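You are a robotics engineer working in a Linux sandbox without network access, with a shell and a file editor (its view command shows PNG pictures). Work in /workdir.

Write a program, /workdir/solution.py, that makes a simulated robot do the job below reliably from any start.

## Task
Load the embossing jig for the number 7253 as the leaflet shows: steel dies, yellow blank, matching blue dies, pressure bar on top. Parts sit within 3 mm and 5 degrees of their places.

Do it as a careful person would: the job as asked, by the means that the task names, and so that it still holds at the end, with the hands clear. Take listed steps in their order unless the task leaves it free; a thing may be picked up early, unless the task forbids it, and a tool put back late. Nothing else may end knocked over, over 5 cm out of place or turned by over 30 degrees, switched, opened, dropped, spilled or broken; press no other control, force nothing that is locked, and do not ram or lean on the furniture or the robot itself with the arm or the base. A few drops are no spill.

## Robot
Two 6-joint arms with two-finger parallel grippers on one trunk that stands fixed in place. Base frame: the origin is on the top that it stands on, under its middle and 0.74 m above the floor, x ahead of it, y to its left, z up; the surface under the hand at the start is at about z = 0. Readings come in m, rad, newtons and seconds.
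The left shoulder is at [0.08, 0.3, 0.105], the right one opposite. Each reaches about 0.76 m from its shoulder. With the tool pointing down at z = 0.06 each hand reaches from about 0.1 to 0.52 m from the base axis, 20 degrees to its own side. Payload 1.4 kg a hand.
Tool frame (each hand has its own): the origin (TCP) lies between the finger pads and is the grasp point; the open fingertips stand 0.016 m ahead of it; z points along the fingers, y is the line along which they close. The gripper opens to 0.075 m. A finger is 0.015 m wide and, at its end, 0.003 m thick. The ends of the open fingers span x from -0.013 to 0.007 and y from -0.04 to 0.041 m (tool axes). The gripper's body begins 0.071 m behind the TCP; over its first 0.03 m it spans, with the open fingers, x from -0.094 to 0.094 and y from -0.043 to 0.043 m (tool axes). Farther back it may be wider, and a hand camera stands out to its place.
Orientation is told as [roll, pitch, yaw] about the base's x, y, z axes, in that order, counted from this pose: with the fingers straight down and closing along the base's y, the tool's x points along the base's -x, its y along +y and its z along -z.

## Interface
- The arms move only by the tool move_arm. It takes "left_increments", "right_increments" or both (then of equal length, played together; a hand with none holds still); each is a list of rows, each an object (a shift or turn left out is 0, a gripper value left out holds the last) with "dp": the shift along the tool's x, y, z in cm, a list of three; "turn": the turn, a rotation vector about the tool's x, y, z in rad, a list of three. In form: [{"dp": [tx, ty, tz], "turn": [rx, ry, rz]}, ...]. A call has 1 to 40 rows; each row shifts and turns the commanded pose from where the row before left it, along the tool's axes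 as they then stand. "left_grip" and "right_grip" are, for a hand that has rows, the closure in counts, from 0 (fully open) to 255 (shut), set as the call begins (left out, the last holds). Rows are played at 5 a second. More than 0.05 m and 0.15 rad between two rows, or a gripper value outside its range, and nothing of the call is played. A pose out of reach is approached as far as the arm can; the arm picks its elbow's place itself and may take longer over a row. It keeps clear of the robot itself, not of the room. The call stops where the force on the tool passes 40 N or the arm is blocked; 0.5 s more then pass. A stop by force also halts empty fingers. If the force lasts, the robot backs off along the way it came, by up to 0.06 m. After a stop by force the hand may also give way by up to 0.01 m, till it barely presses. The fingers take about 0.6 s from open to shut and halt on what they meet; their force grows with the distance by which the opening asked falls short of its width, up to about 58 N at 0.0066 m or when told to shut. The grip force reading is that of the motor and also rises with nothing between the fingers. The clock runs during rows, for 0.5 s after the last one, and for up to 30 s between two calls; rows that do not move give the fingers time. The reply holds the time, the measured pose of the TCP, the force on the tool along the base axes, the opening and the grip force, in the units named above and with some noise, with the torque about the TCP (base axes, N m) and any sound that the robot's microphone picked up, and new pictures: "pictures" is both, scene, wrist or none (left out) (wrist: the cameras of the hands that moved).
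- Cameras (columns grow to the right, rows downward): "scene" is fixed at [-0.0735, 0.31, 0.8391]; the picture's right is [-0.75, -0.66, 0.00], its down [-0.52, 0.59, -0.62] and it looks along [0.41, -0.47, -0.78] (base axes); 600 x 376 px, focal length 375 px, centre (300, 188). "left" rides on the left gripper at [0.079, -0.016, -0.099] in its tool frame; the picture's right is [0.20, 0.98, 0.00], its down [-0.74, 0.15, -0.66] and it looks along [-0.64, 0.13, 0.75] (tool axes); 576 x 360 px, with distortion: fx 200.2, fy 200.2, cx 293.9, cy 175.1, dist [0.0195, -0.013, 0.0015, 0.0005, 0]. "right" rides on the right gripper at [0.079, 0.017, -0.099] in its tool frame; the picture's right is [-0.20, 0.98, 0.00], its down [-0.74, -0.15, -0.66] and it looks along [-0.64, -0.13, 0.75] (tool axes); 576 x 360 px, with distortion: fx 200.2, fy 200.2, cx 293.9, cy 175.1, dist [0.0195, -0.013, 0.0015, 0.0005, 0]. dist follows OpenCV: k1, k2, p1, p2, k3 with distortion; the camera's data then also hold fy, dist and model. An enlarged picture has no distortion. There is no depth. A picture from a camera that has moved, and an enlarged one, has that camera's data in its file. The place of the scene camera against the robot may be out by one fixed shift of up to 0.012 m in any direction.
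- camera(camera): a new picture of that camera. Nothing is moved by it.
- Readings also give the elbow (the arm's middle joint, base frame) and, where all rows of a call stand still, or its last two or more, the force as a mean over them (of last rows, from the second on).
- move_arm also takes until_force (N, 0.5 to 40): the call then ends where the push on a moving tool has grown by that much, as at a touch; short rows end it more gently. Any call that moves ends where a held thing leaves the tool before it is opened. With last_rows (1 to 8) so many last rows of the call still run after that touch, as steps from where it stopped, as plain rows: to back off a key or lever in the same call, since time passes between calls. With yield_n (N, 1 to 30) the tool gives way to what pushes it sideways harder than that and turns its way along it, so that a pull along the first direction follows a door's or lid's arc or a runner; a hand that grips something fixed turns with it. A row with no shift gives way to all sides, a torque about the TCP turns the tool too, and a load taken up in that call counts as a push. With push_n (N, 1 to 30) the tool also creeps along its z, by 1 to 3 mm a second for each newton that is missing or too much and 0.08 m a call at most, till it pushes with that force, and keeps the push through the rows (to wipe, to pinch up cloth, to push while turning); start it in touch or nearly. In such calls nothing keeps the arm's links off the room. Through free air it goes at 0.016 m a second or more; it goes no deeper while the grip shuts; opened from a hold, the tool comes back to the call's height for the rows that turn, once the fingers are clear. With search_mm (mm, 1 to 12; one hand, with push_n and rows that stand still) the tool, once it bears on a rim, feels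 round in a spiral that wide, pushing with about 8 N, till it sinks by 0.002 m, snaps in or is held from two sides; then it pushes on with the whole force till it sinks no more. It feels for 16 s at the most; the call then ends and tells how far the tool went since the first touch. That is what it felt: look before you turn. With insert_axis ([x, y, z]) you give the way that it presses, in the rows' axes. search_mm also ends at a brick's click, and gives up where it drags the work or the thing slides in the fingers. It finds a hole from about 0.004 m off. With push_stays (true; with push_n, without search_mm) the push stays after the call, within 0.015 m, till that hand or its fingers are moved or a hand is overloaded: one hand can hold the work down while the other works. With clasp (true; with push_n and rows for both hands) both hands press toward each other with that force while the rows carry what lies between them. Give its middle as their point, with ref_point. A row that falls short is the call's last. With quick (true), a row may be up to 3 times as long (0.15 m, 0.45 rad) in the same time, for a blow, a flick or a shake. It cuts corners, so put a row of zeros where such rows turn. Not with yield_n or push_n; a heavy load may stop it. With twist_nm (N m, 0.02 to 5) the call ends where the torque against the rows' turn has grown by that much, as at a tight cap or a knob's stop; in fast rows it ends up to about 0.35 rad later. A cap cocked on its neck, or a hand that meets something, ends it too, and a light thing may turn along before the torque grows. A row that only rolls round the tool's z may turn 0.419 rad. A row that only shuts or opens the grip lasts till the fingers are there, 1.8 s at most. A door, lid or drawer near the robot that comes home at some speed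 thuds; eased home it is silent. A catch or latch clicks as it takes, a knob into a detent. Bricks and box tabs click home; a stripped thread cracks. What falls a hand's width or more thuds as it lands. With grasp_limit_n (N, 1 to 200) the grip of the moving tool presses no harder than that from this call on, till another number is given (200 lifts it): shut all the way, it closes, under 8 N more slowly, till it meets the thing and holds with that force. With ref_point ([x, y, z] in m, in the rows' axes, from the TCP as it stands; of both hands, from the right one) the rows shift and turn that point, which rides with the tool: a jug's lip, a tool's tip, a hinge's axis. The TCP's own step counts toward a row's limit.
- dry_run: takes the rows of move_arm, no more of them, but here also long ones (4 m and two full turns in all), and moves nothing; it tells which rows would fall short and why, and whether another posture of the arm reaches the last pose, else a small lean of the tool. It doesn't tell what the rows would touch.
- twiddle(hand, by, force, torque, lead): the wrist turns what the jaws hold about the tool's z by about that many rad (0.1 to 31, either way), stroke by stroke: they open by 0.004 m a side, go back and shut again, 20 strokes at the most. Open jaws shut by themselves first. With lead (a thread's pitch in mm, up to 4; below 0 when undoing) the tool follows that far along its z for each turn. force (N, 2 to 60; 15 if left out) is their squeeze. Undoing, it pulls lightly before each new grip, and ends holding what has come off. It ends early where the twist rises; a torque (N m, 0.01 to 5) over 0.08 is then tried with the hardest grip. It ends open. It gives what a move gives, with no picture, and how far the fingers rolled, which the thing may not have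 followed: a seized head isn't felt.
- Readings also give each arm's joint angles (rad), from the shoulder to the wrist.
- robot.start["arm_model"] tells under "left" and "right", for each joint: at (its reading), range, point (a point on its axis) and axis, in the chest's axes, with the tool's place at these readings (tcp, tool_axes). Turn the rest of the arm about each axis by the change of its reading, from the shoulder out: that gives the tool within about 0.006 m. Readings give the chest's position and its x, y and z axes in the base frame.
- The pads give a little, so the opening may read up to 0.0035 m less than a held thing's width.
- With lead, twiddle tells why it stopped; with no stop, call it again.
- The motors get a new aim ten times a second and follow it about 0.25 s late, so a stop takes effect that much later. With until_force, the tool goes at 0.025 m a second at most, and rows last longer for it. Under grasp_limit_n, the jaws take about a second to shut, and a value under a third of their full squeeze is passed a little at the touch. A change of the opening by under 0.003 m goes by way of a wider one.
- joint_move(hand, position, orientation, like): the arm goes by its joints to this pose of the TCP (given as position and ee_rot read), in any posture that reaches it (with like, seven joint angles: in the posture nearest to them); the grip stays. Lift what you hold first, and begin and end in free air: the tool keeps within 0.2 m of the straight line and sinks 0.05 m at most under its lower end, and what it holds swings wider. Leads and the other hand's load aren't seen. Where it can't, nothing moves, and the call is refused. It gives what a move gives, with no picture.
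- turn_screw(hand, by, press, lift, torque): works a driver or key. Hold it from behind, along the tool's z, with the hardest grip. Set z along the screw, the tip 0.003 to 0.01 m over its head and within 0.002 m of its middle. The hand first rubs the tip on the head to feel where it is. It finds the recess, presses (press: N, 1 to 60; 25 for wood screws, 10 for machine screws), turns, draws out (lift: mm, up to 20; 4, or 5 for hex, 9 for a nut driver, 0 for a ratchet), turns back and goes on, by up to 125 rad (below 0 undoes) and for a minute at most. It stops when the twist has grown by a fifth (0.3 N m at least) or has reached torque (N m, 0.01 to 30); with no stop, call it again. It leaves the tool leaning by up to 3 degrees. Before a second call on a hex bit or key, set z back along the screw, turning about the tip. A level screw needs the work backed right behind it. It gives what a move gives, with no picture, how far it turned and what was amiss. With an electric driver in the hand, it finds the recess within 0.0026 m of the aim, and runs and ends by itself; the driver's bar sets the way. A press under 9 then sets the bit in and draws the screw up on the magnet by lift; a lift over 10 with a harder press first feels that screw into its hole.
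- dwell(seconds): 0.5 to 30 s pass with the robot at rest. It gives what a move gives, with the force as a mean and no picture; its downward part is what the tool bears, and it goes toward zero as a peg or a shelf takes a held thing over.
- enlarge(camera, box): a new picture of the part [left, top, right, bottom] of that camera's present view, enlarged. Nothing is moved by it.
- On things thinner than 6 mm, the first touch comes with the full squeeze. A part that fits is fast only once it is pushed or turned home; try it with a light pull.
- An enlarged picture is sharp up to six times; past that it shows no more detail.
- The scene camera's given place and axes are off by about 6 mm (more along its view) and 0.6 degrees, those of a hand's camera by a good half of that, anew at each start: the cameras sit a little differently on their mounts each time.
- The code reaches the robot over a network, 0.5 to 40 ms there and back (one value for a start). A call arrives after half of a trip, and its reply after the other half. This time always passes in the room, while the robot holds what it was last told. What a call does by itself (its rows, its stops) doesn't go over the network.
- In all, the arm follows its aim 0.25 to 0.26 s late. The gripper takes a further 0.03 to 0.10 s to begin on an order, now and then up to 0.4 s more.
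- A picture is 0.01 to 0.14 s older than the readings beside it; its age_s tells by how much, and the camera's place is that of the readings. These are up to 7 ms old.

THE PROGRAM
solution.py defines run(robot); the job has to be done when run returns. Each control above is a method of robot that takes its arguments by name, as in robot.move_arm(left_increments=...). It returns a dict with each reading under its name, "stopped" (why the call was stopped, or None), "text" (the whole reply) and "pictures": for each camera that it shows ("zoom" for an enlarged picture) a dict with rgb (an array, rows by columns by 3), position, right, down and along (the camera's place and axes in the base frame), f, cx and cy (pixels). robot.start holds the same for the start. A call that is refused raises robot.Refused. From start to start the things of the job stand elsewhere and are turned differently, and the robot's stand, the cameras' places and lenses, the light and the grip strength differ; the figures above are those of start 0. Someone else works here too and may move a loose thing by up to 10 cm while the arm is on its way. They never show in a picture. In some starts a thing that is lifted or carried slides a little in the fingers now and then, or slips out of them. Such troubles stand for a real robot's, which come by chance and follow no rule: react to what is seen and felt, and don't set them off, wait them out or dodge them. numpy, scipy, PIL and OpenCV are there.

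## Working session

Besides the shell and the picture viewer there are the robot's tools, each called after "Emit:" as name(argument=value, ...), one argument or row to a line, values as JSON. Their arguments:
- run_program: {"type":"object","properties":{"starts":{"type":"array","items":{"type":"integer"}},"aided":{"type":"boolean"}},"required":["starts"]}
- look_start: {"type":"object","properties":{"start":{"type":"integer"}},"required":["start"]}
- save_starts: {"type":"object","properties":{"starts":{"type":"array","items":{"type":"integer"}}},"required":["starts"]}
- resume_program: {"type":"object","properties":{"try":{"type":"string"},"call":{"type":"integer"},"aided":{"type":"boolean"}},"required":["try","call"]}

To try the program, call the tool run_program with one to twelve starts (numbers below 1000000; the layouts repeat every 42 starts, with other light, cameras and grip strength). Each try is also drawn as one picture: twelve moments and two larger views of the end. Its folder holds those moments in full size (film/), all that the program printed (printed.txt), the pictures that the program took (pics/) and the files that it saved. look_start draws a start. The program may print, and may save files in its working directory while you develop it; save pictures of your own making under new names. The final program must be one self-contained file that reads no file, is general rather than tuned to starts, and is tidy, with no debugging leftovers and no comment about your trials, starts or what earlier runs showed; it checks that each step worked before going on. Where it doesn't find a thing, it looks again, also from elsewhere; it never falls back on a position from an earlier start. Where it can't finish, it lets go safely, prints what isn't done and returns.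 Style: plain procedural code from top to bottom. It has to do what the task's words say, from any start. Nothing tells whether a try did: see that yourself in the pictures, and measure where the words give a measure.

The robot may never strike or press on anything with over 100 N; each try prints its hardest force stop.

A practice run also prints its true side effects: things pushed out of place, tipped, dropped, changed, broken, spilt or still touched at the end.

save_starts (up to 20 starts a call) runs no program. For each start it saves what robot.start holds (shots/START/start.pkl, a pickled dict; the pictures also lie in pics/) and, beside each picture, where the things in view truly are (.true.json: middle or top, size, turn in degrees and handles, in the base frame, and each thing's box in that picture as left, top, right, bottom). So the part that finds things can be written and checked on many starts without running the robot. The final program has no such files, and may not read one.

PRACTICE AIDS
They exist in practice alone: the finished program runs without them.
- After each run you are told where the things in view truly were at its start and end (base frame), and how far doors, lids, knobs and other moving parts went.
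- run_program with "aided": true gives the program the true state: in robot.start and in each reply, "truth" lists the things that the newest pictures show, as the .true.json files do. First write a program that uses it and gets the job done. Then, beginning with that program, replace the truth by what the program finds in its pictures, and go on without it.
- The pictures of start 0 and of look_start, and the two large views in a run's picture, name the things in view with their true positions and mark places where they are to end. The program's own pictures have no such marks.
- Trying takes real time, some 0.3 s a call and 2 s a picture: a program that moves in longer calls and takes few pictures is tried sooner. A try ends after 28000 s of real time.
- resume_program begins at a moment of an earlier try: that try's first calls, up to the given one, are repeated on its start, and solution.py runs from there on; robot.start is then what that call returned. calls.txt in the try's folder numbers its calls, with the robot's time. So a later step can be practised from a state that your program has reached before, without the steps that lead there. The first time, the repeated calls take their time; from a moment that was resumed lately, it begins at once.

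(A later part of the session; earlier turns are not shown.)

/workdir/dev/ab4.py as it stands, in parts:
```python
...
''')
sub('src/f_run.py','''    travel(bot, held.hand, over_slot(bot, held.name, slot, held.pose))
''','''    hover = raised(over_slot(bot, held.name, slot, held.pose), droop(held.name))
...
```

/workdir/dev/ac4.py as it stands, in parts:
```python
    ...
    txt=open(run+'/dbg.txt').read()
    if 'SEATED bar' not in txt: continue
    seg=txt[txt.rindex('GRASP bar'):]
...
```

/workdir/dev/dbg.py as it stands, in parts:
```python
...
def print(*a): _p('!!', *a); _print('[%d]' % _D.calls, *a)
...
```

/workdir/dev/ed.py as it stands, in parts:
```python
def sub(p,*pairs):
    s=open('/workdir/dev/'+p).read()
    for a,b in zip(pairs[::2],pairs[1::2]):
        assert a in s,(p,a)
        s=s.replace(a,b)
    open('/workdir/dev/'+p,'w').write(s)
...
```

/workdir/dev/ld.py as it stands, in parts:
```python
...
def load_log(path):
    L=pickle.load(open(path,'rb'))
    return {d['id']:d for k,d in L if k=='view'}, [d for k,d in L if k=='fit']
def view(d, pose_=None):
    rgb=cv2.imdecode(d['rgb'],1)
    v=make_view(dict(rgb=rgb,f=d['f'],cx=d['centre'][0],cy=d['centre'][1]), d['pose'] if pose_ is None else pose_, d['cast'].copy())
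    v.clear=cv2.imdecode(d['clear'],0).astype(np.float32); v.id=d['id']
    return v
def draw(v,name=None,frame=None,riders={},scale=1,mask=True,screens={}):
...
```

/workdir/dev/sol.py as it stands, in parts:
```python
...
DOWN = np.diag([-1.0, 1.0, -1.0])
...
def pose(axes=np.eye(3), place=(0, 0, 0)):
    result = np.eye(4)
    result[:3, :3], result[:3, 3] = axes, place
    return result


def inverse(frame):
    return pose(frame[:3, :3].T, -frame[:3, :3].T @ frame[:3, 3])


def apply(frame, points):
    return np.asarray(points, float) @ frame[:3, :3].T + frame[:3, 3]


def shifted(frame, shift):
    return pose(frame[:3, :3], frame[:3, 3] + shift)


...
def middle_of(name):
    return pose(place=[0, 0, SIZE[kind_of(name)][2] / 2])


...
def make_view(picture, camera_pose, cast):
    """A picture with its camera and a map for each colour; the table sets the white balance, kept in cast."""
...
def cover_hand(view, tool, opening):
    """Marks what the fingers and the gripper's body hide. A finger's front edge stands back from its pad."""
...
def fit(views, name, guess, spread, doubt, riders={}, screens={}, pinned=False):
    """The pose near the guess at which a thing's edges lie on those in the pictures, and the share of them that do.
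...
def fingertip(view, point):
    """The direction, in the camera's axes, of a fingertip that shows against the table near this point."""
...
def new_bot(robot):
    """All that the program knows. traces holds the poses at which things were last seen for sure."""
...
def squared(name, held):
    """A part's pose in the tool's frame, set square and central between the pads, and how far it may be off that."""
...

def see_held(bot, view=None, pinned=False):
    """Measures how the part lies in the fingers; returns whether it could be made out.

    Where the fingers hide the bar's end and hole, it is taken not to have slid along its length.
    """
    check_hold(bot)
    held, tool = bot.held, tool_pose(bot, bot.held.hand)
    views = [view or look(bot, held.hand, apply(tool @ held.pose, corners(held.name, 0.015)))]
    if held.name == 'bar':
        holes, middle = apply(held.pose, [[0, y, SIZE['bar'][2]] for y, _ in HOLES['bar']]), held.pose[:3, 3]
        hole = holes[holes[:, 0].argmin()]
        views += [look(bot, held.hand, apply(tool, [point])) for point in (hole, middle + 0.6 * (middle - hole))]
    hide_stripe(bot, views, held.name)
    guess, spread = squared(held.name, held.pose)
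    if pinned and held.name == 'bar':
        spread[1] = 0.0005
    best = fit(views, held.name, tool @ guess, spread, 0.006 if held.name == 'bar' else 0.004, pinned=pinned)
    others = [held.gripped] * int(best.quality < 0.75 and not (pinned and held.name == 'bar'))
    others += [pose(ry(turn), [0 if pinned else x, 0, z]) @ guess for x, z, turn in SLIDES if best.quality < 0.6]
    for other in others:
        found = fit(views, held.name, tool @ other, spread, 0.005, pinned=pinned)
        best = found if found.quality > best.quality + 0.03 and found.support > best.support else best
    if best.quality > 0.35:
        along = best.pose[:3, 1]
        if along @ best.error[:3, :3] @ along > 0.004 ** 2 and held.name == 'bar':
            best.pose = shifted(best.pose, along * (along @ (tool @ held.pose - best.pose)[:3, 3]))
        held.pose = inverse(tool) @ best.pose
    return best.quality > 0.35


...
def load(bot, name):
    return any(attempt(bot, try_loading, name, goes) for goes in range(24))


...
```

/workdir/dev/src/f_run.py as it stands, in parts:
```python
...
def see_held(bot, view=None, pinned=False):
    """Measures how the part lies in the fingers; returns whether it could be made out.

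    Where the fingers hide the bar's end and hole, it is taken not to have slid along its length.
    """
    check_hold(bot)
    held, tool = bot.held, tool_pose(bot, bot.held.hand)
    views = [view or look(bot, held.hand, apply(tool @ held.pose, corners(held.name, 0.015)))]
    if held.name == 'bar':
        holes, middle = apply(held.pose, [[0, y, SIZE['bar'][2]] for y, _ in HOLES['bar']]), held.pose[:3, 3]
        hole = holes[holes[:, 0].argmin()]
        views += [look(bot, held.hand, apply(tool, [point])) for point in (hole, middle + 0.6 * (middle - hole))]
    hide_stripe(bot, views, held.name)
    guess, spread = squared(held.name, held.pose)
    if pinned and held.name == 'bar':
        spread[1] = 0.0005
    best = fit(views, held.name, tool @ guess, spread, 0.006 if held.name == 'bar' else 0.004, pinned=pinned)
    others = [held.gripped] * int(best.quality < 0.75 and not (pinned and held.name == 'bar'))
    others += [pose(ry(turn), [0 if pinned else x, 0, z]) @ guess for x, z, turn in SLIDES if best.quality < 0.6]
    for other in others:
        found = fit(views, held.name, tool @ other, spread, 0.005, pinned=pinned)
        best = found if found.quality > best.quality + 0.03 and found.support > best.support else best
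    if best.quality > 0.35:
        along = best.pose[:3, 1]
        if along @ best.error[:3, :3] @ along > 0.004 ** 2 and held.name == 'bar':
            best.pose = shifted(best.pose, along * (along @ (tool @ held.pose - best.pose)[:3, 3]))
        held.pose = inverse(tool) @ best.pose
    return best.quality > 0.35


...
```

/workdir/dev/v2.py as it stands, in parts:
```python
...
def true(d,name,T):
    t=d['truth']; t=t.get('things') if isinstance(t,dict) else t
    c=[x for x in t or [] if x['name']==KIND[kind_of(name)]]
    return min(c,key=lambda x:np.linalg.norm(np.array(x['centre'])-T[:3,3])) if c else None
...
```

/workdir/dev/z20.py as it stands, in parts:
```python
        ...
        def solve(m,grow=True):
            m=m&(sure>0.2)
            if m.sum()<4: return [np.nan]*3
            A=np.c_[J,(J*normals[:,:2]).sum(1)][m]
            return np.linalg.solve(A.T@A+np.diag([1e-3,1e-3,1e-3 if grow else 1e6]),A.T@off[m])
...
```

View /workdir/check/f.png

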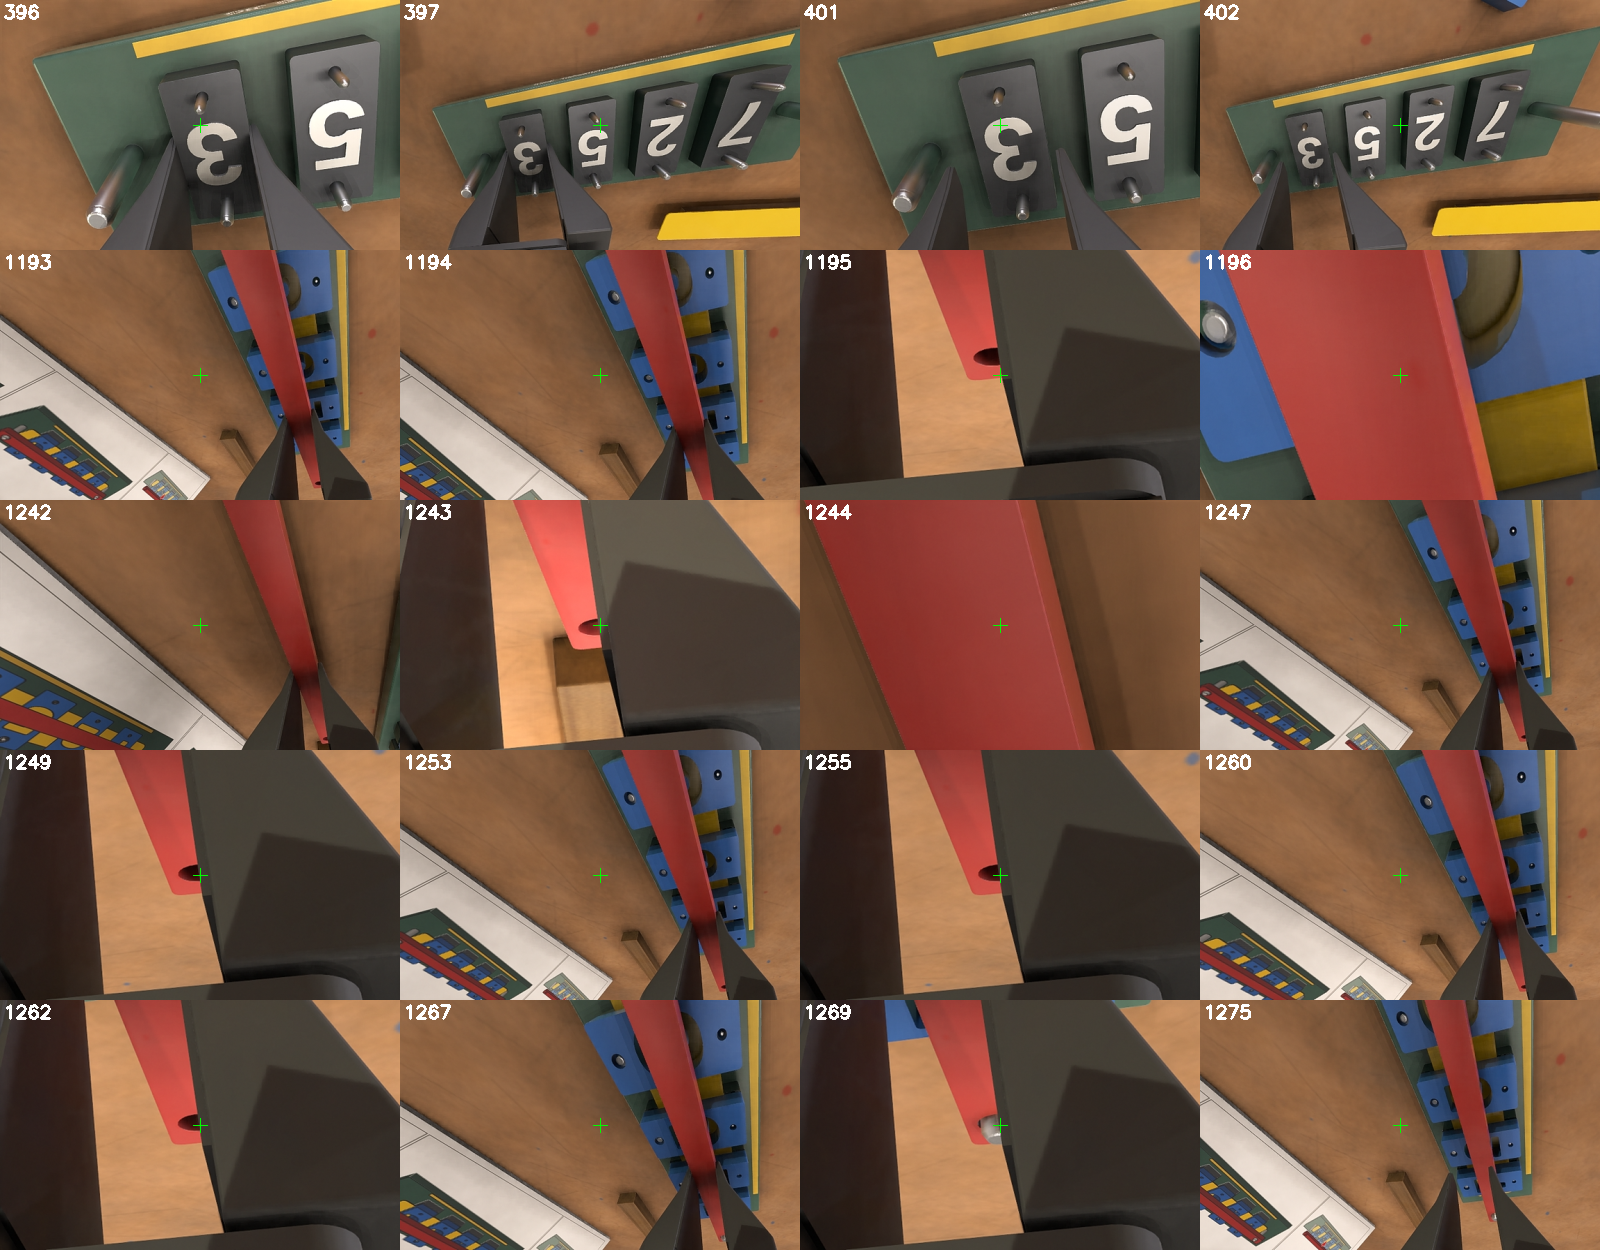

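```bash
cd /workdir; sed -n '/^def edge_rows(/,/^def ground/p' solution.py; cat dev/ld.py; ls -d runs/05[0-2]_* | tr '\n' ' '; ls runs/052_start70
```

```text
def edge_rows(view, name, frame, reach, riders, screens, pinned):
    """For each visible edge point: how a motion of the thing shifts it in the picture, its offset, its weight."""
    pieces = {name: frame, **{part: frame @ seat for part, seat in riders.items()}}
    rows = [pin_rows(view, frame, reach, {**pieces, **screens}) if name == 'jig' else np.zeros((0, 9))]
    for piece, where in pieces.items():
        others = {other: there for other, there in {**pieces, **screens}.items() if other != piece}
        for points, tangents, normals, colour, rule in edges(piece, where, view.pose[:3, 3], pinned or piece != name):
            seen = visible(view, apply(where, points), others) if len(points) else []
            if not any(seen):
                continue
            world, axes = apply(where, points[seen]), where[:3, :3].T
            pixels = project(view, world)
            along = unit(project(view, world + 1e-4 * tangents[seen] @ axes) - pixels)
            across = np.c_[along[:, 1], -along[:, 0]]
            across *= np.sign(((project(view, world + 1e-4 * normals[seen] @ axes) - pixels) * across).sum(1))[:, None]
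            offsets, sure = seek(view, pixels, across, colour, rule, reach)
            worth = 0.5 if rule == 'foot' or (rule, piece) == ('crease', 'jig') else 1
            dazzled = sample(view.maps['glare'], pixels[:, None] + across[:, None] * [[-3], [3]]).min(1)
            rows.append(np.c_[slopes_at(view, world, across, frame), offsets, sure, worth * (1 - 0.95 * dazzled)])
    return np.vstack(rows)


def match_edges(views, name, guess, spread, doubt, riders, screens, pinned):
    """Draws a thing's edges onto those in the pictures, from coarse to fine."""
    frame, axes = guess.copy(), np.kron(np.eye(2), guess[:3, :3])
    prior = axes @ np.diag(1 / np.square(spread)) @ axes.T
    scales = [view.f / np.linalg.norm(view.pose[:3, 3] - guess[:3, 3]) for view in views]
    for level in doubt * 0.65 ** np.arange(int(np.log(doubt * max(scales) / 2) / np.log(1 / 0.65)) + 3):
        reaches = [np.clip(level * scale, 2, 40) for scale in scales]
        blocks = [edge_rows(view, name, frame, reach, riders, screens, pinned) for view, reach in zip(views, reaches)]
        rows, reach = np.vstack(blocks), np.repeat(reaches, [len(block) for block in blocks])
        if len(rows) < 30:
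            return SimpleNamespace(pose=guess, quality=0.0, support=0.0, ends=0.0)
        slopes, offsets, sure, worth = rows[:, :6], *rows[:, 6:].T
        done, step = np.r_[frame[:3, 3] - guess[:3, 3], turn_of(frame[:3, :3] @ guess[:3, :3].T)], np.zeros(6)
        for width in (0.6, 0.4, 0.3, 0.3, 0.3):
            weight = sure * worth / (1 + ((offsets - slopes @ step) / (width * reach)) ** 2) ** 2 * 4 / reach ** 2
            information = slopes.T @ (slopes * weight[:, None])
            step = np.linalg.solve(information + prior, slopes.T @ (weight * offsets) - prior @ done)
        frame = pose(rotation(step[3:]) @ frame[:3, :3], frame[:3, 3] + step[:3])
    good, worth = (sure > 0.2) & (abs(offsets - slopes @ step) < 1), np.minimum(worth, 8)
    ends = worth * (abs(slopes[:, :3] @ frame[:3, :2]).argmax(1) == (name != 'jig'))
    return SimpleNamespace(pose=frame, quality=np.average(good, weights=worth), support=good @ worth,
                           ends=(good @ ends + 0.5) / (ends.sum() + 1), error=np.linalg.inv(information + np.eye(6)))


def fit(views, name, guess, spread, doubt, riders={}, screens={}, pinned=False):
    """The pose near the guess at which a thing's edges lie on those in the pictures, and the share of them that do.

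    spread is how far it may be shifted along and turned about the guess's axes, doubt how far its edges may be.
    riders are parts that sit on the thing (in its frame), screens are parts that may hide it. A pinned part
    has pins in its holes. A long thing whose sides fit is slid along them till its ends fit too.
    """
    first = best = match_edges(views, name, guess, spread, doubt, riders, screens, pinned)
    if kind_of(name) not in DIES and first.quality > 0.5 and not (pinned and name == 'bar'):
        for shift in (0.008, -0.008, 0.018, -0.018, 0.03, -0.03):
            if best.ends < 0.48:
                slid = shifted(first.pose, shift * first.pose[:3, int(name != 'jig')])
                found = match_edges(views, name, slid, spread, 0.006, riders, screens, pinned)
                if found.ends > max(best.ends, 0.3) + 0.1 and found.quality > first.quality - 0.02:
                    best = found
    if name == 'jig':
        best.quality *= 0.6 + 0.4 * ramp(best.ends, 0.3, 0.5)
    return best


# ---------------------------------------------------------------- finding things in a picture

def ground(centre, half, step, z):
import pickle, cv2, numpy as np, sol
from sol import *
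np.set_printoptions(precision=1, suppress=True, linewidth=170)
def fmt(T): return '%s r%s y%.1f' % (1000 * T[:3, 3], np.degrees([-T[1, 2], T[0, 2]]), np.degrees(yaw_of(T)))
def load_log(path):
    L=pickle.load(open(path,'rb'))
    return {d['id']:d for k,d in L if k=='view'}, [d for k,d in L if k=='fit']
def view(d, pose_=None):
    rgb=cv2.imdecode(d['rgb'],1)
    v=make_view(dict(rgb=rgb,f=d['f'],cx=d['centre'][0],cy=d['centre'][1]), d['pose'] if pose_ is None else pose_, d['cast'].copy())
    v.clear=cv2.imdecode(d['clear'],0).astype(np.float32); v.id=d['id']
    return v
def draw(v,name=None,frame=None,riders={},scale=1,mask=True,screens={}):
    im=cv2.resize(v.rgb[...,::-1].astype(np.uint8),None,fx=scale,fy=scale,interpolation=cv2.INTER_CUBIC)
    if mask:
        c=cv2.findContours((cv2.resize(v.clear,None,fx=scale,fy=scale)<0.5).astype(np.uint8),cv2.RETR_LIST,cv2.CHAIN_APPROX_SIMPLE)[0]
        cv2.drawContours(im,c,-1,(255,0,255),1)
    if name:
        for piece,where in {name:frame,**{p:frame@s for p,s in riders.items()}}.items():
            for pts,t,n,col,rule in edges(piece,where,v.pose[:3,3],piece!=name):
                if not len(pts): continue
                for p in project(v,apply(where,pts)):
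                    if abs(p).max()<1e4: cv2.circle(im,(int(p[0]*scale*16-8),int(p[1]*scale*16-8)),12,{'rim':(0,0,255),'foot':(0,255,255),'crease':(255,255,0),'hole':(0,255,0),'pin':(255,0,255)}[rule],-1,cv2.LINE_AA,4)
    return im
def remask(v,d):
    v.clear=np.ones_like(v.clear); v.clear[:3], v.clear[-3:], v.clear[:, :3], v.clear[:, -3:] = 0, 0, 0, 0
    if 'tool' in d: cover_hand(v, v.pose@inverse(d['pose'])@d['tool'], d['width'])
    return v
runs/050_start111 runs/050_start112 runs/050_start113 runs/050_start114 runs/050_start115 runs/050_start70 runs/050_start85 runs/050_start86 runs/050_start87 runs/050_start89 runs/050_start90 runs/050_start99 runs/051_start101 runs/051_start102 runs/051_start106 runs/051_start107 runs/051_start111 runs/051_start112 runs/051_start114 runs/051_start92 runs/051_start93 runs/051_start96 runs/051_start97 runs/051_start98 runs/052_start105 runs/052_start108 runs/052_start70 runs/052_start97 calls.txt
dbg.txt
film
film.png
floor.png
log.pkl
pics
printed.txt
solution.py
state_bar.pkl
state_blank.pkl
state_blue2.pkl
state_blue3.pkl
state_blue5.pkl
state_blue7.pkl
state_end.pkl
state_steel2.pkl
state_steel3.pkl
state_steel5.pkl
state_steel7.pkl
```

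```bash
cd /workdir/dev && cat > ad1.py <<'EOF'
# collects the held-bar measurements that came just before a successful pass over the posts
from ld import *
import glob
out=[]
for p in sorted(glob.glob('../runs/04[7-9]_*/log.pkl')+glob.glob('../runs/05[0-2]_*/log.pkl')):
    try: V,F=load_log(p)
    except Exception as e: print(p,e); continue
    if 'SEATED bar' not in open(p.replace('log.pkl','dbg.txt')).read(): continue
    fs=[f for f in F if f['name']=='bar' and f['by']=='see_held' and len(f['views'])==3]
    groups={}
    for f in fs: groups.setdefault(f['views'][0],[]).append(f)
    G=[max(g,key=lambda f:f['quality']) for k,g in sorted(groups.items())]
    free=[f for f in G if not f['pinned']]
    if not free: continue
    f=free[-1]
    out.append((p.split('/')[2],f,[V[i] for i in f['views']],len(free)))
    print(p.split('/')[2],len(free),'q%.2f'%f['quality'],end=' | ')
pickle.dump(out,open('bar_cases.pkl','wb')); print(len(out))
EOF
python3 ad1.py
cat > ad2.py <<'EOF'
from ld import *
import sys
C=pickle.load(open('bar_cases.pkl','rb'))
part=int(sys.argv[1])
for tag,f,ds,n in C[part::2]:
    vs=[view(d,p) for d,p in zip(ds,f['poses'])]
    row=[]
    for s in (0,-.016,-.011,-.006,.006,.011,.016):
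        g=shifted(f['pose'],s*f['pose'][:3,1])
        r=fit(vs,'bar',g,f['spread'],0.006)
        a=r.pose[:3,1]
        row.append('%5.1f/%.2f%s'%(1000*(inverse(f['pose'])@r.pose)[1,3],r.ends,'?' if a@r.error[:3,:3]@a>.004**2 else ' '))
    print('%-13s'%tag,*row,flush=True)
EOF
export OMP_NUM_THREADS=1; time (python3 ad2.py 0 > o0.txt & python3 ad2.py 1 > o1.txt; wait); cat o0.txt o1.txt
```

```text
048_start103 3 q0.98 | 048_start105 10 q0.98 | 048_start65 4 q1.00 | 048_start66 3 q0.99 | 048_start67 4 q0.99 | 048_start68 4 q0.99 | 048_start69 3 q0.98 | 048_start70 8 q0.97 | 048_start71 4 q0.96 | 048_start72 3 q0.99 | 048_start73 3 q0.98 | 049_start100 6 q0.87 | 049_start104 6 q0.99 | 049_start109 5 q0.96 | 049_start110 4 q0.94 | 049_start63 3 q0.98 | 049_start70 7 q0.96 | 049_start84 3 q0.97 | 049_start88 3 q0.97 | 049_start91 5 q1.00 | 049_start94 6 q0.97 | 049_start95 4 q0.99 | 049_start99 3 q0.98 | 050_start111 3 q0.93 | 050_start113 6 q0.98 | 050_start115 4 q0.99 | 050_start70 6 q0.96 | 050_start85 3 q0.99 | 050_start86 4 q0.95 | 050_start87 3 q1.00 | 050_start89 4 q0.96 | 050_start90 4 q0.98 | 050_start99 3 q0.99 | 051_start101 5 q1.00 | 051_start102 3 q0.96 | 051_start106 3 q0.98 | 051_start107 4 q0.99 | 051_start111 4 q0.95 | 051_start112 10 q0.98 | 051_start114 5 q0.99 | 051_start92 3 q0.99 | 051_start93 3 q0.94 | 051_start96 3 q1.00 | 051_start97 21 q0.89 | 051_start98 3 q0.98 | 052_start105 7 q0.97 | 052_start108 3 q0.97 | 052_start70 7 q0.95 | 052_start97 4 q0.91 | 49
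048_start103   -0.1/0.87   -0.0/0.87   -0.1/0.87   -0.1/0.87   -0.0/0.87   -0.0/0.87   -0.0/0.87 
048_start65     0.5/0.92? -15.8/0.50?   0.1/0.92?  -0.3/0.92?   0.9/0.92?   0.5/0.92?   0.8/0.92?
048_start67     0.3/0.87    0.1/0.87    0.1/0.87    0.1/0.87    0.3/0.87    0.3/0.87    0.4/0.87 
048_start69     0.1/0.92   -0.2/0.92   -0.1/0.92   -0.1/0.92    0.1/0.92   -0.0/0.92    0.2/0.92 
048_start71     0.1/0.82   -4.0/0.75   -4.0/0.75   -4.0/0.75    0.1/0.82    0.2/0.82    0.2/0.82 
048_start73    -0.7/0.89   -0.5/0.89   -0.6/0.89   -0.6/0.89   -0.5/0.89   -0.5/0.89   -0.5/0.89 
049_start104    1.1/0.79?   0.9/0.79?   0.9/0.79?   1.1/0.79?   1.3/0.79?   1.3/0.79?   1.6/0.79?
049_start110    0.6/0.74?  -0.7/0.74?  -0.4/0.74?  -0.1/0.74?   0.5/0.74?   0.1/0.74?   0.3/0.74?
049_start70     0.1/0.87   -0.0/0.79   -0.0/0.83   -0.0/0.79    0.2/0.83    0.2/0.87    0.2/0.87 
049_start88    -0.1/0.89   -0.2/0.89   -0.3/0.89   -0.2/0.89   -0.1/0.89   -0.1/0.89   -0.0/0.89 
049_start94     0.7/0.87    0.7/0.87   -0.0/0.87   -0.0/0.87    0.0/0.87    0.0/0.87   -0.0/0.87 
049_start99    -0.2/0.88    0.3/0.79    0.3/0.77?   0.0/0.86?   0.5/0.79?   0.4/0.79    0.7/0.79 
050_start113    0.4/0.87    0.3/0.87    0.3/0.87    0.3/0.87    0.4/0.87    0.3/0.87    0.5/0.87 
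050_start70    -1.2/0.74   -1.0/0.74   -1.2/0.74   -1.3/0.74   -1.0/0.74   -1.2/0.77   -1.2/0.81 
050_start86    -0.1/0.88   -0.3/0.88   -0.2/0.88   -0.2/0.88    0.0/0.88    0.1/0.88    0.0/0.88 
050_start89    -0.1/0.89   -0.2/0.81   -0.3/0.89   -0.2/0.85   -0.1/0.85   -0.1/0.85   -0.1/0.85 
050_start99     1.0/0.86?   0.2/0.86?   0.6/0.86?   0.9/0.86?   0.2/0.95?   1.3/0.86?   0.6/0.86?
051_start102   -0.0/0.88   -0.1/0.88   -0.1/0.88   -0.3/0.88   -0.0/0.88    0.1/0.88    0.1/0.88 
051_start107   -0.0/0.93   -0.2/0.89   -0.2/0.89   -0.2/0.89   -0.2/0.89   -0.1/0.89    0.1/0.93 
051_start112   -0.2/0.79   -0.6/0.79   -0.3/0.79   -0.3/0.79   -0.2/0.79   -0.1/0.79   -0.0/0.79 
051_start92    -0.2/0.86   -0.8/0.92   -0.3/0.86   -0.0/0.86   -0.0/0.86   -0.1/0.86    0.1/0.86 
051_start96     0.0/0.50? -16.0/0.50? -11.0/0.50?  -6.0/0.50?   6.0/0.50?  11.0/0.50?   8.0/0.50?
051_start98     0.2/0.87   -0.0/0.87    0.2/0.87    0.0/0.87    0.1/0.87    0.1/0.87    0.2/0.87 
052_start108   -0.0/0.89   -0.2/0.89   -0.0/0.89   -0.1/0.89   -0.0/0.89    0.1/0.89    0.0/0.89 
052_start97     0.3/0.88?   0.3/0.88?   0.1/0.88?   0.3/0.88?   0.3/0.88?   0.2/0.88?   0.6/0.88?
048_start105    0.2/0.90?   0.2/0.90?   0.1/0.90?  -0.1/0.90?   0.1/0.90?   0.6/0.90?   0.8/0.90?
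048_start66    -0.1/0.89   -0.3/0.89   -0.3/0.89   -0.2/0.89   -0.1/0.89   -0.0/0.89   -0.1/0.89 
048_start68     0.0/0.90?  -0.8/0.90?  -0.5/0.90?  -0.5/0.90?   0.0/0.90?   0.4/0.90?  -0.0/0.90?
048_start70    -5.7/0.80   -5.8/0.80    0.3/0.84   -5.7/0.80   -5.6/0.80   -5.7/0.80    0.9/0.84 
048_start72     0.0/0.50? -16.0/0.50? -11.0/0.50?  -6.0/0.50?   6.0/0.50?  11.0/0.50?  16.0/0.50?
049_start100    1.1/0.79?  -0.3/0.79?   0.1/0.79?   0.5/0.79?   0.9/0.79?   0.6/0.79?   1.2/0.79?
049_start109    0.0/0.82   -0.2/0.82   -0.1/0.82   -0.1/0.82   -0.1/0.82    0.0/0.82    0.0/0.82 
049_start63     0.0/0.50? -16.0/0.50? -11.0/0.50?  -6.0/0.50?   6.0/0.50?  11.0/0.50?  16.0/0.50?
049_start84    -0.0/0.87   -0.1/0.87   -0.1/0.87   -0.0/0.87   -0.0/0.87   -0.0/0.87    0.0/0.87 
049_start91     0.0/0.98   -0.1/0.93    0.1/0.98   -0.0/0.93    0.1/0.98    0.2/0.98    0.1/0.93 
049_start95     0.2/0.86    0.1/0.86    0.1/0.86    0.1/0.86    0.1/0.86    0.2/0.86    0.2/0.86 
050_start111    0.2/0.89?  -0.1/0.89   -0.1/0.89    0.1/0.89    0.1/0.89    0.2/0.89?   0.3/0.89?
050_start115    0.1/0.93   -0.1/0.93   -0.0/0.93    0.0/0.93    0.1/0.93    0.3/0.93    0.3/0.93 
050_start85    -0.1/0.81?  -0.3/0.81?  -0.1/0.81?  -0.3/0.81?  -0.1/0.81?  -0.1/0.81?   0.1/0.81?
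050_start87    -0.8/0.75? -16.0/0.50?  -1.2/0.75?  -1.2/0.75?  -0.9/0.75?  -0.8/0.75?  -0.6/0.75?
050_start90    -0.1/0.85   -0.2/0.85   -0.1/0.85   -0.1/0.85   -0.2/0.85   -0.2/0.85   -0.2/0.85 
051_start101    0.2/0.93   -0.1/0.93   -0.0/0.93    0.1/0.93    0.3/0.89    0.2/0.93    0.4/0.89 
051_start106    0.1/0.88    0.0/0.88    0.1/0.88    0.0/0.88    0.2/0.88    0.2/0.88    0.1/0.88 
051_start111    0.5/0.89    0.3/0.89    0.3/0.89    0.4/0.89    0.4/0.89?   0.5/0.89    0.6/0.89?
051_start114   -0.4/0.88   -0.8/0.88   -0.6/0.88   -0.4/0.88   -0.1/0.88   -0.3/0.88   -0.8/0.88 
051_start93     0.1/0.87    0.1/0.87    0.1/0.87    0.0/0.87    0.1/0.87   -0.5/0.87   -0.5/0.87 
051_start97    -0.2/0.78?  -0.5/0.78?  -0.2/0.78?  -0.1/0.78?  -0.2/0.78?  -0.3/0.78?  -0.1/0.78?
052_start105    0.5/0.89?   0.4/0.83?   0.5/0.83?   0.3/0.83?   0.2/0.89?   0.6/0.83?   1.0/0.89?
052_start70    -0.4/0.80   -0.6/0.80   -0.6/0.80   -0.4/0.80   -0.2/0.76   -0.1/0.76   -0.2/0.76 
real	0m9.352s
user	0m18.089s
sys	0m0.137s
```

```bash
cd /workdir; sed -n '/^def find_mount(/,/^def screens_for/p;/^def fingertip(/,/^def forget/p;/^def grip(/,/^# ----/p' solution.py; head -24 runs/054_start11171/calls.txt | tr '\n' ';'; ls runs/054_start11171/pics | grep -E '^0[0-2].*png' | tr '\n' ' '; cat dev/opt.py; sed -n '80,200p' dev/dbg.py
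```

```text
def fingertip(view, point):
    """The direction, in the camera's axes, of a fingertip that shows against the table near this point."""
    size = int(0.016 * view.f / np.linalg.norm(point - view.pose[:3, 3]))
    left, top = np.maximum(project(view, point) - size, 0).astype(int)
    window = np.s_[top:top + 2 * size, left:left + 2 * size]
    table, warmth = view.maps['table'][window] > 0.5, view.rgb[window][..., 0] - view.rgb[window][..., 2]
    if table.mean() < 0.4:
        return None
    cool = cv2.resize(warmth, None, fx=4, fy=4, interpolation=cv2.INTER_CUBIC) < 0.55 * np.median(warmth[table])
    labels = cv2.connectedComponents(cool.astype(np.uint8))[1]
    rows, columns = np.nonzero(labels == 1 + np.bincount(labels[-1], minlength=2)[1:].argmax())
    millimetre = size / 4
    widths = [np.sum(rows == rows.min(initial=10000) + int(depth * millimetre)) / millimetre for depth in (1, 4, 7)]
    if not (2.5 < widths[0] < 5 and 5 < widths[1] < 8.5 and 7.5 < widths[2] < 12.5):
        return None
    pixel = [left + (columns[rows < rows.min() + 1.3 * millimetre].mean() + 0.5) / 4, top + rows.min() / 4]
    return unit(np.r_[(pixel - view.centre) / view.f, 1])


# ---------------------------------------------------------------- the robot's state

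# The model holds for each arm six joint offsets, two rates of sag and a shift, then the jig's x, y and yaw.
ARM_GUESS = [0, -0.005, 0.008, 0, 0, 0, 0.015, -0.003, 0, 0, -0.003]
ARM_DOUBT = [0.012, 0.012, 0.015, 0.035, 0.035, 0.04, 0.006, 0.005, 0.003, 0.003, 0.003]


class Trouble(Exception):
    """A step has not worked."""


def read_pose(reading, hand):
    return pose(Rotation.from_euler('xyz', reading[hand + '_ee_rot']).as_matrix() @ DOWN, reading[hand + '_position'])


def first_model(start):
    """The first guess at the model and its covariance. At the start the fingertips are read about right."""
    mix = np.eye(25)
    for first, hand in zip((0, 11), HANDS):
        tool = read_pose(start, hand)
        moved = [true_pose(1e-5 * e, hand, joints_for(hand, tool)) for e in np.eye(25)[first:first + 8]]
        mix[first + 8:first + 11, first:first + 8] = np.transpose([(tool - frame)[:3, 3] for frame in moved]) / 1e-5
    return mix @ (ARM_GUESS * 2 + [0, 0, 0]), mix @ np.diag(np.square(ARM_DOUBT * 2 + [1, 1, 3])) @ mix.T


def new_bot(robot):
    """All that the program knows. traces holds the poses at which things were last seen for sure."""
    start = robot.start
    bot = SimpleNamespace(robot=robot, reading=start, arms={}, lenses={}, things={}, traces={}, loaded={}, held=None,
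                          tried=[], baulked=[], duds=[], floor=np.zeros(FLOOR.shape[:2], np.float32))
    bot.model, bot.doubt = first_model(start)
    for camera, picture in start['pictures'].items():
        bot.lenses[camera] = SimpleNamespace(pose=picture_pose(picture), f=picture['f'], cast=np.zeros(2),
                                             centre=np.array([picture['cx'], picture['cy']]),
                                             size=np.array(picture['rgb'].shape[1::-1]))
    for hand in HANDS:
        tool = read_pose(start, hand)
        bot.arms[hand] = SimpleNamespace(command=tool, side=np.zeros(6), trim=np.zeros(6), parked=False, adrift=False,
                                         mount=inverse(tool) @ bot.lenses[hand].pose)
    return bot


def forget(bot, name):
def grip(bot, hand, width, **options):
    play(bot, hand, [{}] * 5, width, **options)


# ---------------------------------------------------------------- keeping clear
def find_mount(bot, hand):
    """Corrects the camera's place on the hand by where it sees the two fingertips."""
    arm, rays = bot.arms[hand], {-1: [], 1: []}
    for base in (0.0, 0.4, -0.3, 0.7, 1.0, 1.3, 1.6, 0.85, 0.55, 0.2, -0.15, -0.5):
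        swing_to(bot, hand, lookout(base * SIDE[hand], SIDE[hand]))
        tips = {side: np.array([0.006, side * (opening(bot, hand) / 2 + 0.002), 0.013]) for side in (-1, 1)}
        tool = tool_pose(bot, hand)
        view = look(bot, hand, apply(tool, [tips[-1] - [0, 0.025, 0], tips[1] + [0, 0.025, 0]]))
        for side, tip in tips.items():
            ray = fingertip(view, apply(tool, tip))
            if ray is not None:
                rays[side].append(np.eye(3) - np.outer(*[arm.mount[:3, :3] @ ray] * 2))
        for one, other in product(rays[-1], rays[1]):
            place = np.linalg.solve(one + other, one @ tips[-1] + other @ tips[1])
            if np.linalg.norm(one @ (place - tips[-1])) < 0.001 and np.linalg.norm(place - arm.mount[:3, 3]) < 0.018:
                arm.mount = pose(arm.mount[:3, :3], place)
                return
    print(f'The {hand} camera has not seen its fingertips; its place is taken as given.')


def screens_for(bot, name):
1 3.4 s move_arm;2 9.5 s move_arm;3 9.5 s enlarge;4 11.3 s move_arm;5 11.3 s enlarge;6 14.9 s move_arm;7 18.2 s move_arm;8 24.4 s move_arm;9 24.4 s enlarge;10 27.9 s move_arm;11 28.0 s enlarge;12 34.2 s move_arm;13 34.2 s enlarge;14 36.2 s move_arm;15 36.3 s enlarge;16 38.3 s move_arm;17 38.3 s enlarge;18 40.3 s move_arm;19 40.3 s enlarge;20 40.4 s enlarge;21 42.5 s move_arm;22 42.5 s enlarge;23 42.6 s enlarge;24 44.6 s move_arm;000_left.png 000_right.png 000_scene.png 004_zoom.png 006_zoom.png 012_zoom.png 014_zoom.png 017_zoom.png 019_zoom.png 021_zoom.png 024_zoom.png 025_zoom.png 027_zoom.png 028_zoom.png VERBOSE=1; STOP=None; BUDGET=1800
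_wrap('survey', _after_survey)
_load = load
def load(bot, name):
    if name in bot.loaded: return True
    if STOP == name: raise SystemExit
    _state(bot, name); _p('=== LOAD', name, 'call', _D.calls); return _load(bot, name)
_run = run
RESUME = None; STOP = None
def run(robot):
    global new_bot, survey
    robot = _R(robot); _D.t0 = _tm.time()
    if RESUME:
        d, _D.calls = _pk.load(open(RESUME, 'rb')); bot = SimpleNamespace(**{'baulked': [], **d}); bot.robot = robot; _D.bot = bot; _D.c0 = _D.calls
        new_bot = lambda r: bot; survey = lambda b: True
    try: _run(robot)
    except SystemExit: pass
    except Exception: print(_tb.format_exc())
    _p('end'); _state(_D.bot, 'end'); _pk.dump(_D.log, open('log.pkl', 'wb'))
_wrap('choose_drag', lambda r, b, n: _p('DRAG', n, *((r[0], 1000 * r[1].tool[:3, 3], 'shift', 1000 * r[2]) if r else ('none',)), 'at', _fmt(b.things[n])))
```

Emit:
save_starts(
  starts=[11171],
)

```text
shots/11171: start.pkl, pics/000_scene.true.json, pics/000_right.true.json, pics/000_left.true.json
```

```bash
cd /workdir/dev && cat > ad3.py <<'EOF'
# replays the held-bar measurements of one try from its pictures, in the tool's frame
from ld import *
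import json, glob, sys
D='../runs/054_start11171/pics/'
start=pickle.load(open('../shots/11171/start.pkl','rb'))
bot=new_bot(SimpleNamespace(start=start)); hand='right'; arm=bot.arms[hand]
def pic(i):
    c=json.load(open(D+'%03d_zoom.json'%i)); c['rgb']=cv2.imread(D+'%03d_zoom.png'%i)[...,::-1]; return c
T=pose(DOWN,[.3,0,.1])
def vw(i,w):
    v=make_view(pic(i),T@arm.mount,bot.lenses[hand].cast); v.clear[:3],v.clear[-3:],v.clear[:,:3],v.clear[:,-3:]=0,0,0,0
    cover_hand(v,T,w); return v
tips={s:np.array([0.006,s*(0.075/2+0.002),0.013]) for s in (-1,1)}
v=vw(12,.075); R=[np.eye(3)-np.outer(*[arm.mount[:3,:3]@fingertip(v,apply(T,t))]*2) for t in tips.values()]
place=np.linalg.solve(R[0]+R[1],R[0]@tips[-1]+R[1]@tips[1]); arm.mount=pose(arm.mount[:3,:3],place)
C=pickle.load(open('bar_cases.pkl','rb'))
tag,f,ds,n=[c for c in C if c[2][0]['camera']=='right' and 'start98' in c[0]][0]
H=inverse(ds[0]['tool'])@f['pose']; W=ds[0]['width']
if __name__=='__main__':
    print(place*1000, H[:3,3]*1000, W)
    ims=[]
    for ids in ((755,756,757),(761,763,764),(766,768,769),(782,784,785),(1193,1195,1196),(1247,1249,1250),(1253,1255,1256)):
        vs=[vw(i,W) for i in ids]; row=[]
        for s in (-.02,-.012,-.006,0,.006,.012,.02):
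            g,sp=squared('bar',shifted(H,[s,0,0])); r=fit(vs,'bar',T@g,sp,.006); r=fit(vs,'bar',r.pose,sp,.006); a=r.pose[:3,1]
            row.append('%5.1f/%.2f/%3.0f'%(1000*(inverse(T)@r.pose)[0,3],r.ends,1000*np.sqrt(a@r.error[:3,:3]@a)))
            if s in(-.012,0,.012) and ids[0] in (755,782,1253): ims.append(draw(vs[1],'bar',r.pose)[80:260,180:400])
        print(ids[0],'q%.2f'%r.quality,*row)
    cv2.imwrite('../check/g.png',cv2.resize(np.vstack([np.hstack(ims[i:i+3]) for i in (0,3,6)]),None,fx=1.7,fy=1.7))
EOF
sleep 20; python3 ad3.py
```

```text
[  85.6   19.9 -105.9] [ 6.6 -0.2 17.4] 0.0177
755 q0.98  -7.5/0.50/ 93   9.1/0.83/  7   9.3/0.83/  8   9.7/0.83/  8   8.8/0.83/  7   9.4/0.83/  7   9.3/0.83/  7
761 q0.98  11.0/0.83/  5  10.9/0.83/  5  11.0/0.83/  5  11.0/0.83/  5  10.6/0.81/  5  11.0/0.83/  5  10.7/0.81/  5
766 q0.99  10.7/0.81/  5  10.5/0.81/  5  10.6/0.81/  5  10.6/0.81/  5  10.6/0.81/  5  10.8/0.81/  5  10.7/0.81/  5
782 q0.99  11.0/0.83/  5  11.1/0.83/  5  11.0/0.83/  5  11.1/0.83/  5  11.1/0.83/  5  11.1/0.83/  5  10.9/0.81/  5
1193 q1.00  11.6/0.95/  5  11.6/0.95/  5  11.7/0.95/  5  11.7/0.95/  5  11.6/0.95/  5  11.7/0.95/  5  11.9/0.95/  5
1247 q0.99   7.3/0.88/  7   6.8/0.88/  7   6.9/0.88/  6   6.6/0.88/  6   6.3/0.88/  6   7.1/0.88/  7   7.4/0.88/  7
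1253 q1.00   6.9/0.88/  6   6.7/0.88/  6   6.7/0.88/  6   6.7/0.88/  6   7.0/0.88/  6   6.7/0.88/  6   6.9/0.88/  6
```

View /workdir/check/g.png

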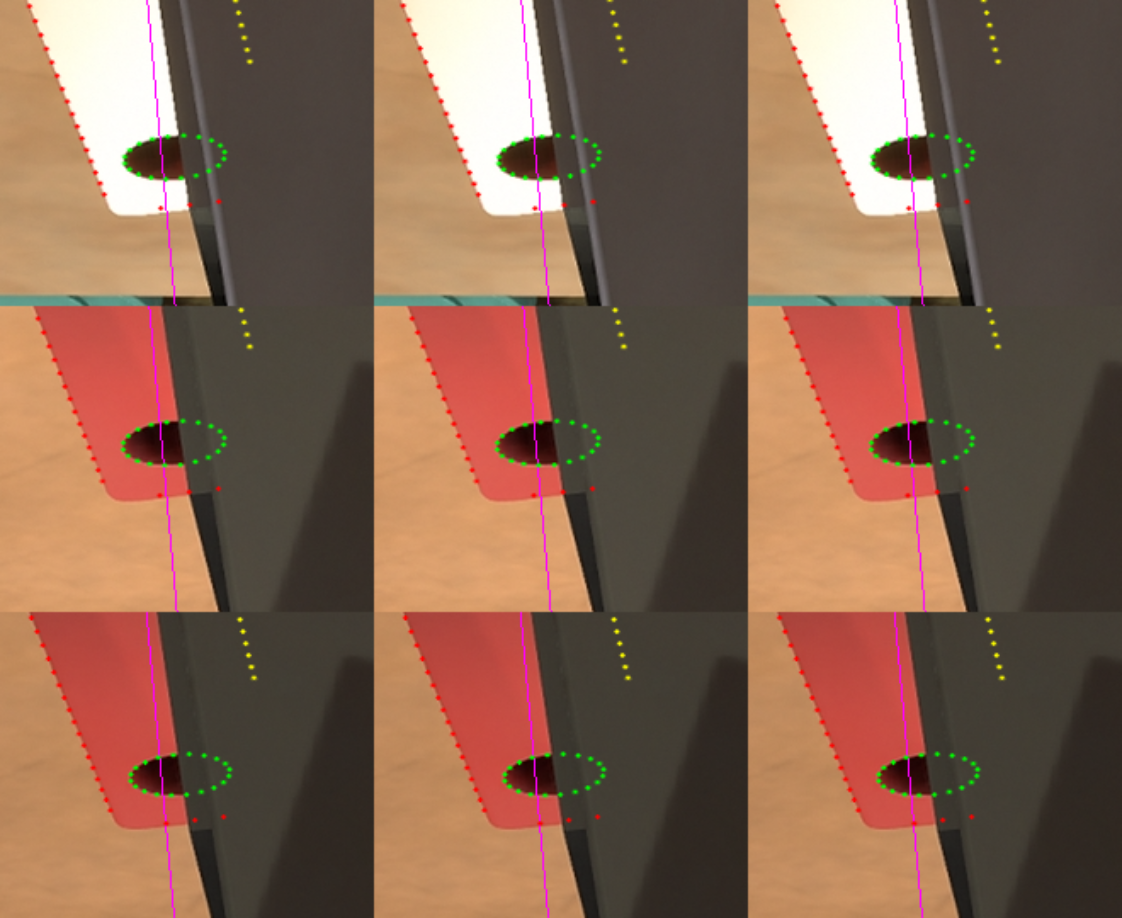

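```bash
cd /workdir/dev && cat > ad4.py <<'EOF'
# along-length error of every free held-bar fit, against where the bar sat on the posts at the end of that hold
from ld import *
import glob
rows=[]
for p in sorted(glob.glob('../runs/04[5-9]_*/log.pkl')+glob.glob('../runs/05[0-2]_*/log.pkl')):
    if 'SEATED bar' not in open(p.replace('log.pkl','dbg.txt')).read(): continue
    V,F=load_log(p)
    idx=[i for i,f in enumerate(F) if f['name']=='bar' and f['by']=='see_held' and len(f['views'])==3]
    if not idx: continue
    last=F[idx[-1]]
    if not last['pinned']: continue
    picked=max([i for i,f in enumerate(F[:idx[-1]]) if f['name']=='bar' and f['by']=='sight'] or [0])
    jig=max([f for f in F[idx[-1]-40:idx[-1]] if f['name']=='jig' and f['views'][0]==last['views'][0]],key=lambda f:f['quality'])['pose']
    tool=V[last['views'][0]]['tool']; true=apply(inverse(tool)@jig,[0,0,(inverse(jig)@last['pose']@middle_of('bar'))[2,3]])
    seen=set(); out=[]
    for i in idx:
        f=F[i]
        if i<picked or f['pinned'] or f['views'][0] in seen: continue
        seen.add(f['views'][0]); ds=[V[k] for k in f['views']]
        r=fit([view(d,q) for d,q in zip(ds,f['poses'])],'bar',f['guess'],f['spread'],.006)
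        if r.quality<.35: continue
        a=r.pose[:3,1]; sd=np.sqrt(a@r.error[:3,:3]@a); Ti=inverse(ds[0]['tool'])
        e=(Ti@r.pose@middle_of('bar'))[0,3]-true[0]; eg=(Ti@f['guess']@middle_of('bar'))[0,3]-true[0]
        rows.append((sd,r.ends,e,eg))
        if sd>.004: out.append('%.0f/%.2f:%+.1f(%+.1f)'%(sd*1000,r.ends,e*1000,eg*1000))
    if out: print(p.split('/')[2],*out[:7])
R=np.array(rows)
for t,m in (('sure',R[:,0]<=.004),('doubt, ends>.7',(R[:,0]>.004)&(R[:,1]>.7)),('doubt, ends<=.7',(R[:,0]>.004)&(R[:,1]<=.7))):
    print(t,m.sum(),'fit',np.percentile(abs(R[m,2])*1000,[50,75,90,100]),'kept guess',np.percentile(abs(R[m,3])*1000,[50,75,90,100]))
EOF
python3 ad4.py
```

```text
048_start105 4/0.68:+4.2(+4.7) 5/0.85:-2.7(+4.4) 4/0.85:-3.1(+4.7) 4/0.84:-2.3(+4.5) 4/0.85:-2.4(+4.5) 4/0.84:-2.8(+4.5) 5/0.84:-3.6(+4.4)
048_start65 7/0.72:+2.9(+1.8) 5/0.70:+4.0(+1.8) 5/0.70:+4.3(+2.2) 6/0.92:+2.1(+2.1)
048_start68 6/0.84:-0.2(-0.6) 6/0.88:+1.0(-1.3) 6/0.90:+1.7(-1.1) 5/0.90:+1.2(-1.3)
048_start72 1000/0.50:-0.3(-0.3) 1000/0.50:-0.3(-0.4) 1000/0.50:-0.4(-0.4)
049_start100 6/0.70:+0.4(-1.0) 6/0.79:+1.0(-1.0) 6/0.88:+0.5(-1.0) 6/0.88:+0.1(-0.9) 6/0.88:+0.1(-1.0) 6/0.79:-0.2(-1.0)
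049_start104 5/0.86:-0.9(-2.2) 5/0.86:-0.6(-2.2) 5/0.86:-0.7(-2.3) 5/0.81:-0.0(-2.3) 5/0.85:-0.9(-2.3) 5/0.79:-1.0(-2.4)
049_start110 6/0.88:+0.9(-1.0) 6/0.82:+2.8(-1.2) 5/0.88:+4.9(-1.3) 6/0.74:+2.9(-1.2)
049_start63 1000/0.50:-0.2(-0.4) 1000/0.50:-0.6(-0.6) 1000/0.50:-0.6(-0.6)
049_start70 1000/0.50:-13.5(-10.9)
049_start99 4/0.88:+0.1(-0.3) 4/0.88:+2.1(-0.5) 5/0.86:+3.7(-0.6)
050_start111 4/0.89:-1.4(+0.6) 4/0.89:-0.0(-0.8)
050_start113 5/0.85:-2.7(-7.5)
050_start85 4/0.88:-1.3(+0.3) 4/0.81:-0.8(+0.4)
050_start87 6/0.75:+0.3(-1.3) 7/0.83:+1.5(-1.5) 7/0.75:+1.2(-1.5)
050_start90 4/0.85:-0.3(-6.0)
050_start99 4/0.88:-0.0(-1.4) 4/0.88:+0.8(-1.4) 4/0.86:+0.3(-1.5)
051_start111 4/0.89:-1.5(+0.1) 4/0.89:-0.4(-1.0)
051_start112 1000/0.50:-2.9(-1.8) 1000/0.50:-1.8(-2.6) 1000/0.50:-1.5(-2.5) 1000/0.50:-1.7(-2.4) 1000/0.50:-1.9(-2.4) 1000/0.50:-2.2(-2.5) 1000/0.50:-2.0(-2.3)
051_start114 5/0.88:-0.4(-11.9)
051_start92 6/0.85:+1.0(+2.5)
051_start96 1000/0.50:+0.3(+0.3) 1000/0.50:+0.5(+0.6) 1000/0.50:+0.2(+0.3)
051_start97 4/0.82:-0.5(+3.8) 4/0.82:-2.4(+3.5) 4/0.78:-1.7(+3.0) 4/0.78:-0.4(+3.0) 4/0.82:-1.2(+2.8) 4/0.72:-2.0(+2.7) 5/0.79:-2.2(+2.8)
052_start105 4/0.83:-1.5(+4.4) 4/0.84:-1.9(+4.7) 4/0.83:-1.6(+4.4) 4/0.83:-1.8(+4.5) 4/0.89:-1.6(+4.3) 4/0.83:-0.6(+4.3)
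052_start70 1000/0.50:-0.2(+2.0) 1000/0.50:-1.5(-1.7) 1000/0.50:+0.1(-2.0)
052_start97 4/0.88:+0.2(-0.2)
sure 137 fit [1.  2.3 3.9 5. ] kept guess [ 1.3  3.3  4.2 12.6]
doubt, ends>.7 68 fit [1.3 2.1 2.9 4.9] kept guess [ 2.3  4.3  4.5 11.9]
doubt, ends<=.7 25 fit [ 1.5  2.2  4.2 20.5] kept guess [ 2.   2.4  2.7 10.9]
```

```bash
cd /workdir/dev && cp ../solution.py solution_v14.py && python3 - <<'EOF'
from ed import sub
sub('src/f_run.py',"""        if along @ best.error[:3, :3] @ along > 0.004 ** 2 and held.name == 'bar':
""","""        if held.name == 'bar' and best.ends < 0.7 and along @ best.error[:3, :3] @ along > 0.004 ** 2:
""")
EOF
./build.sh; python3 lint.py; diff solution_v14.py ../solution.py; cp -r src src_v15
```

```text
unused global run
1855c1855
<         if along @ best.error[:3, :3] @ along > 0.004 ** 2 and held.name == 'bar':
---
>         if held.name == 'bar' and best.ends < 0.7 and along @ best.error[:3, :3] @ along > 0.004 ** 2:
```

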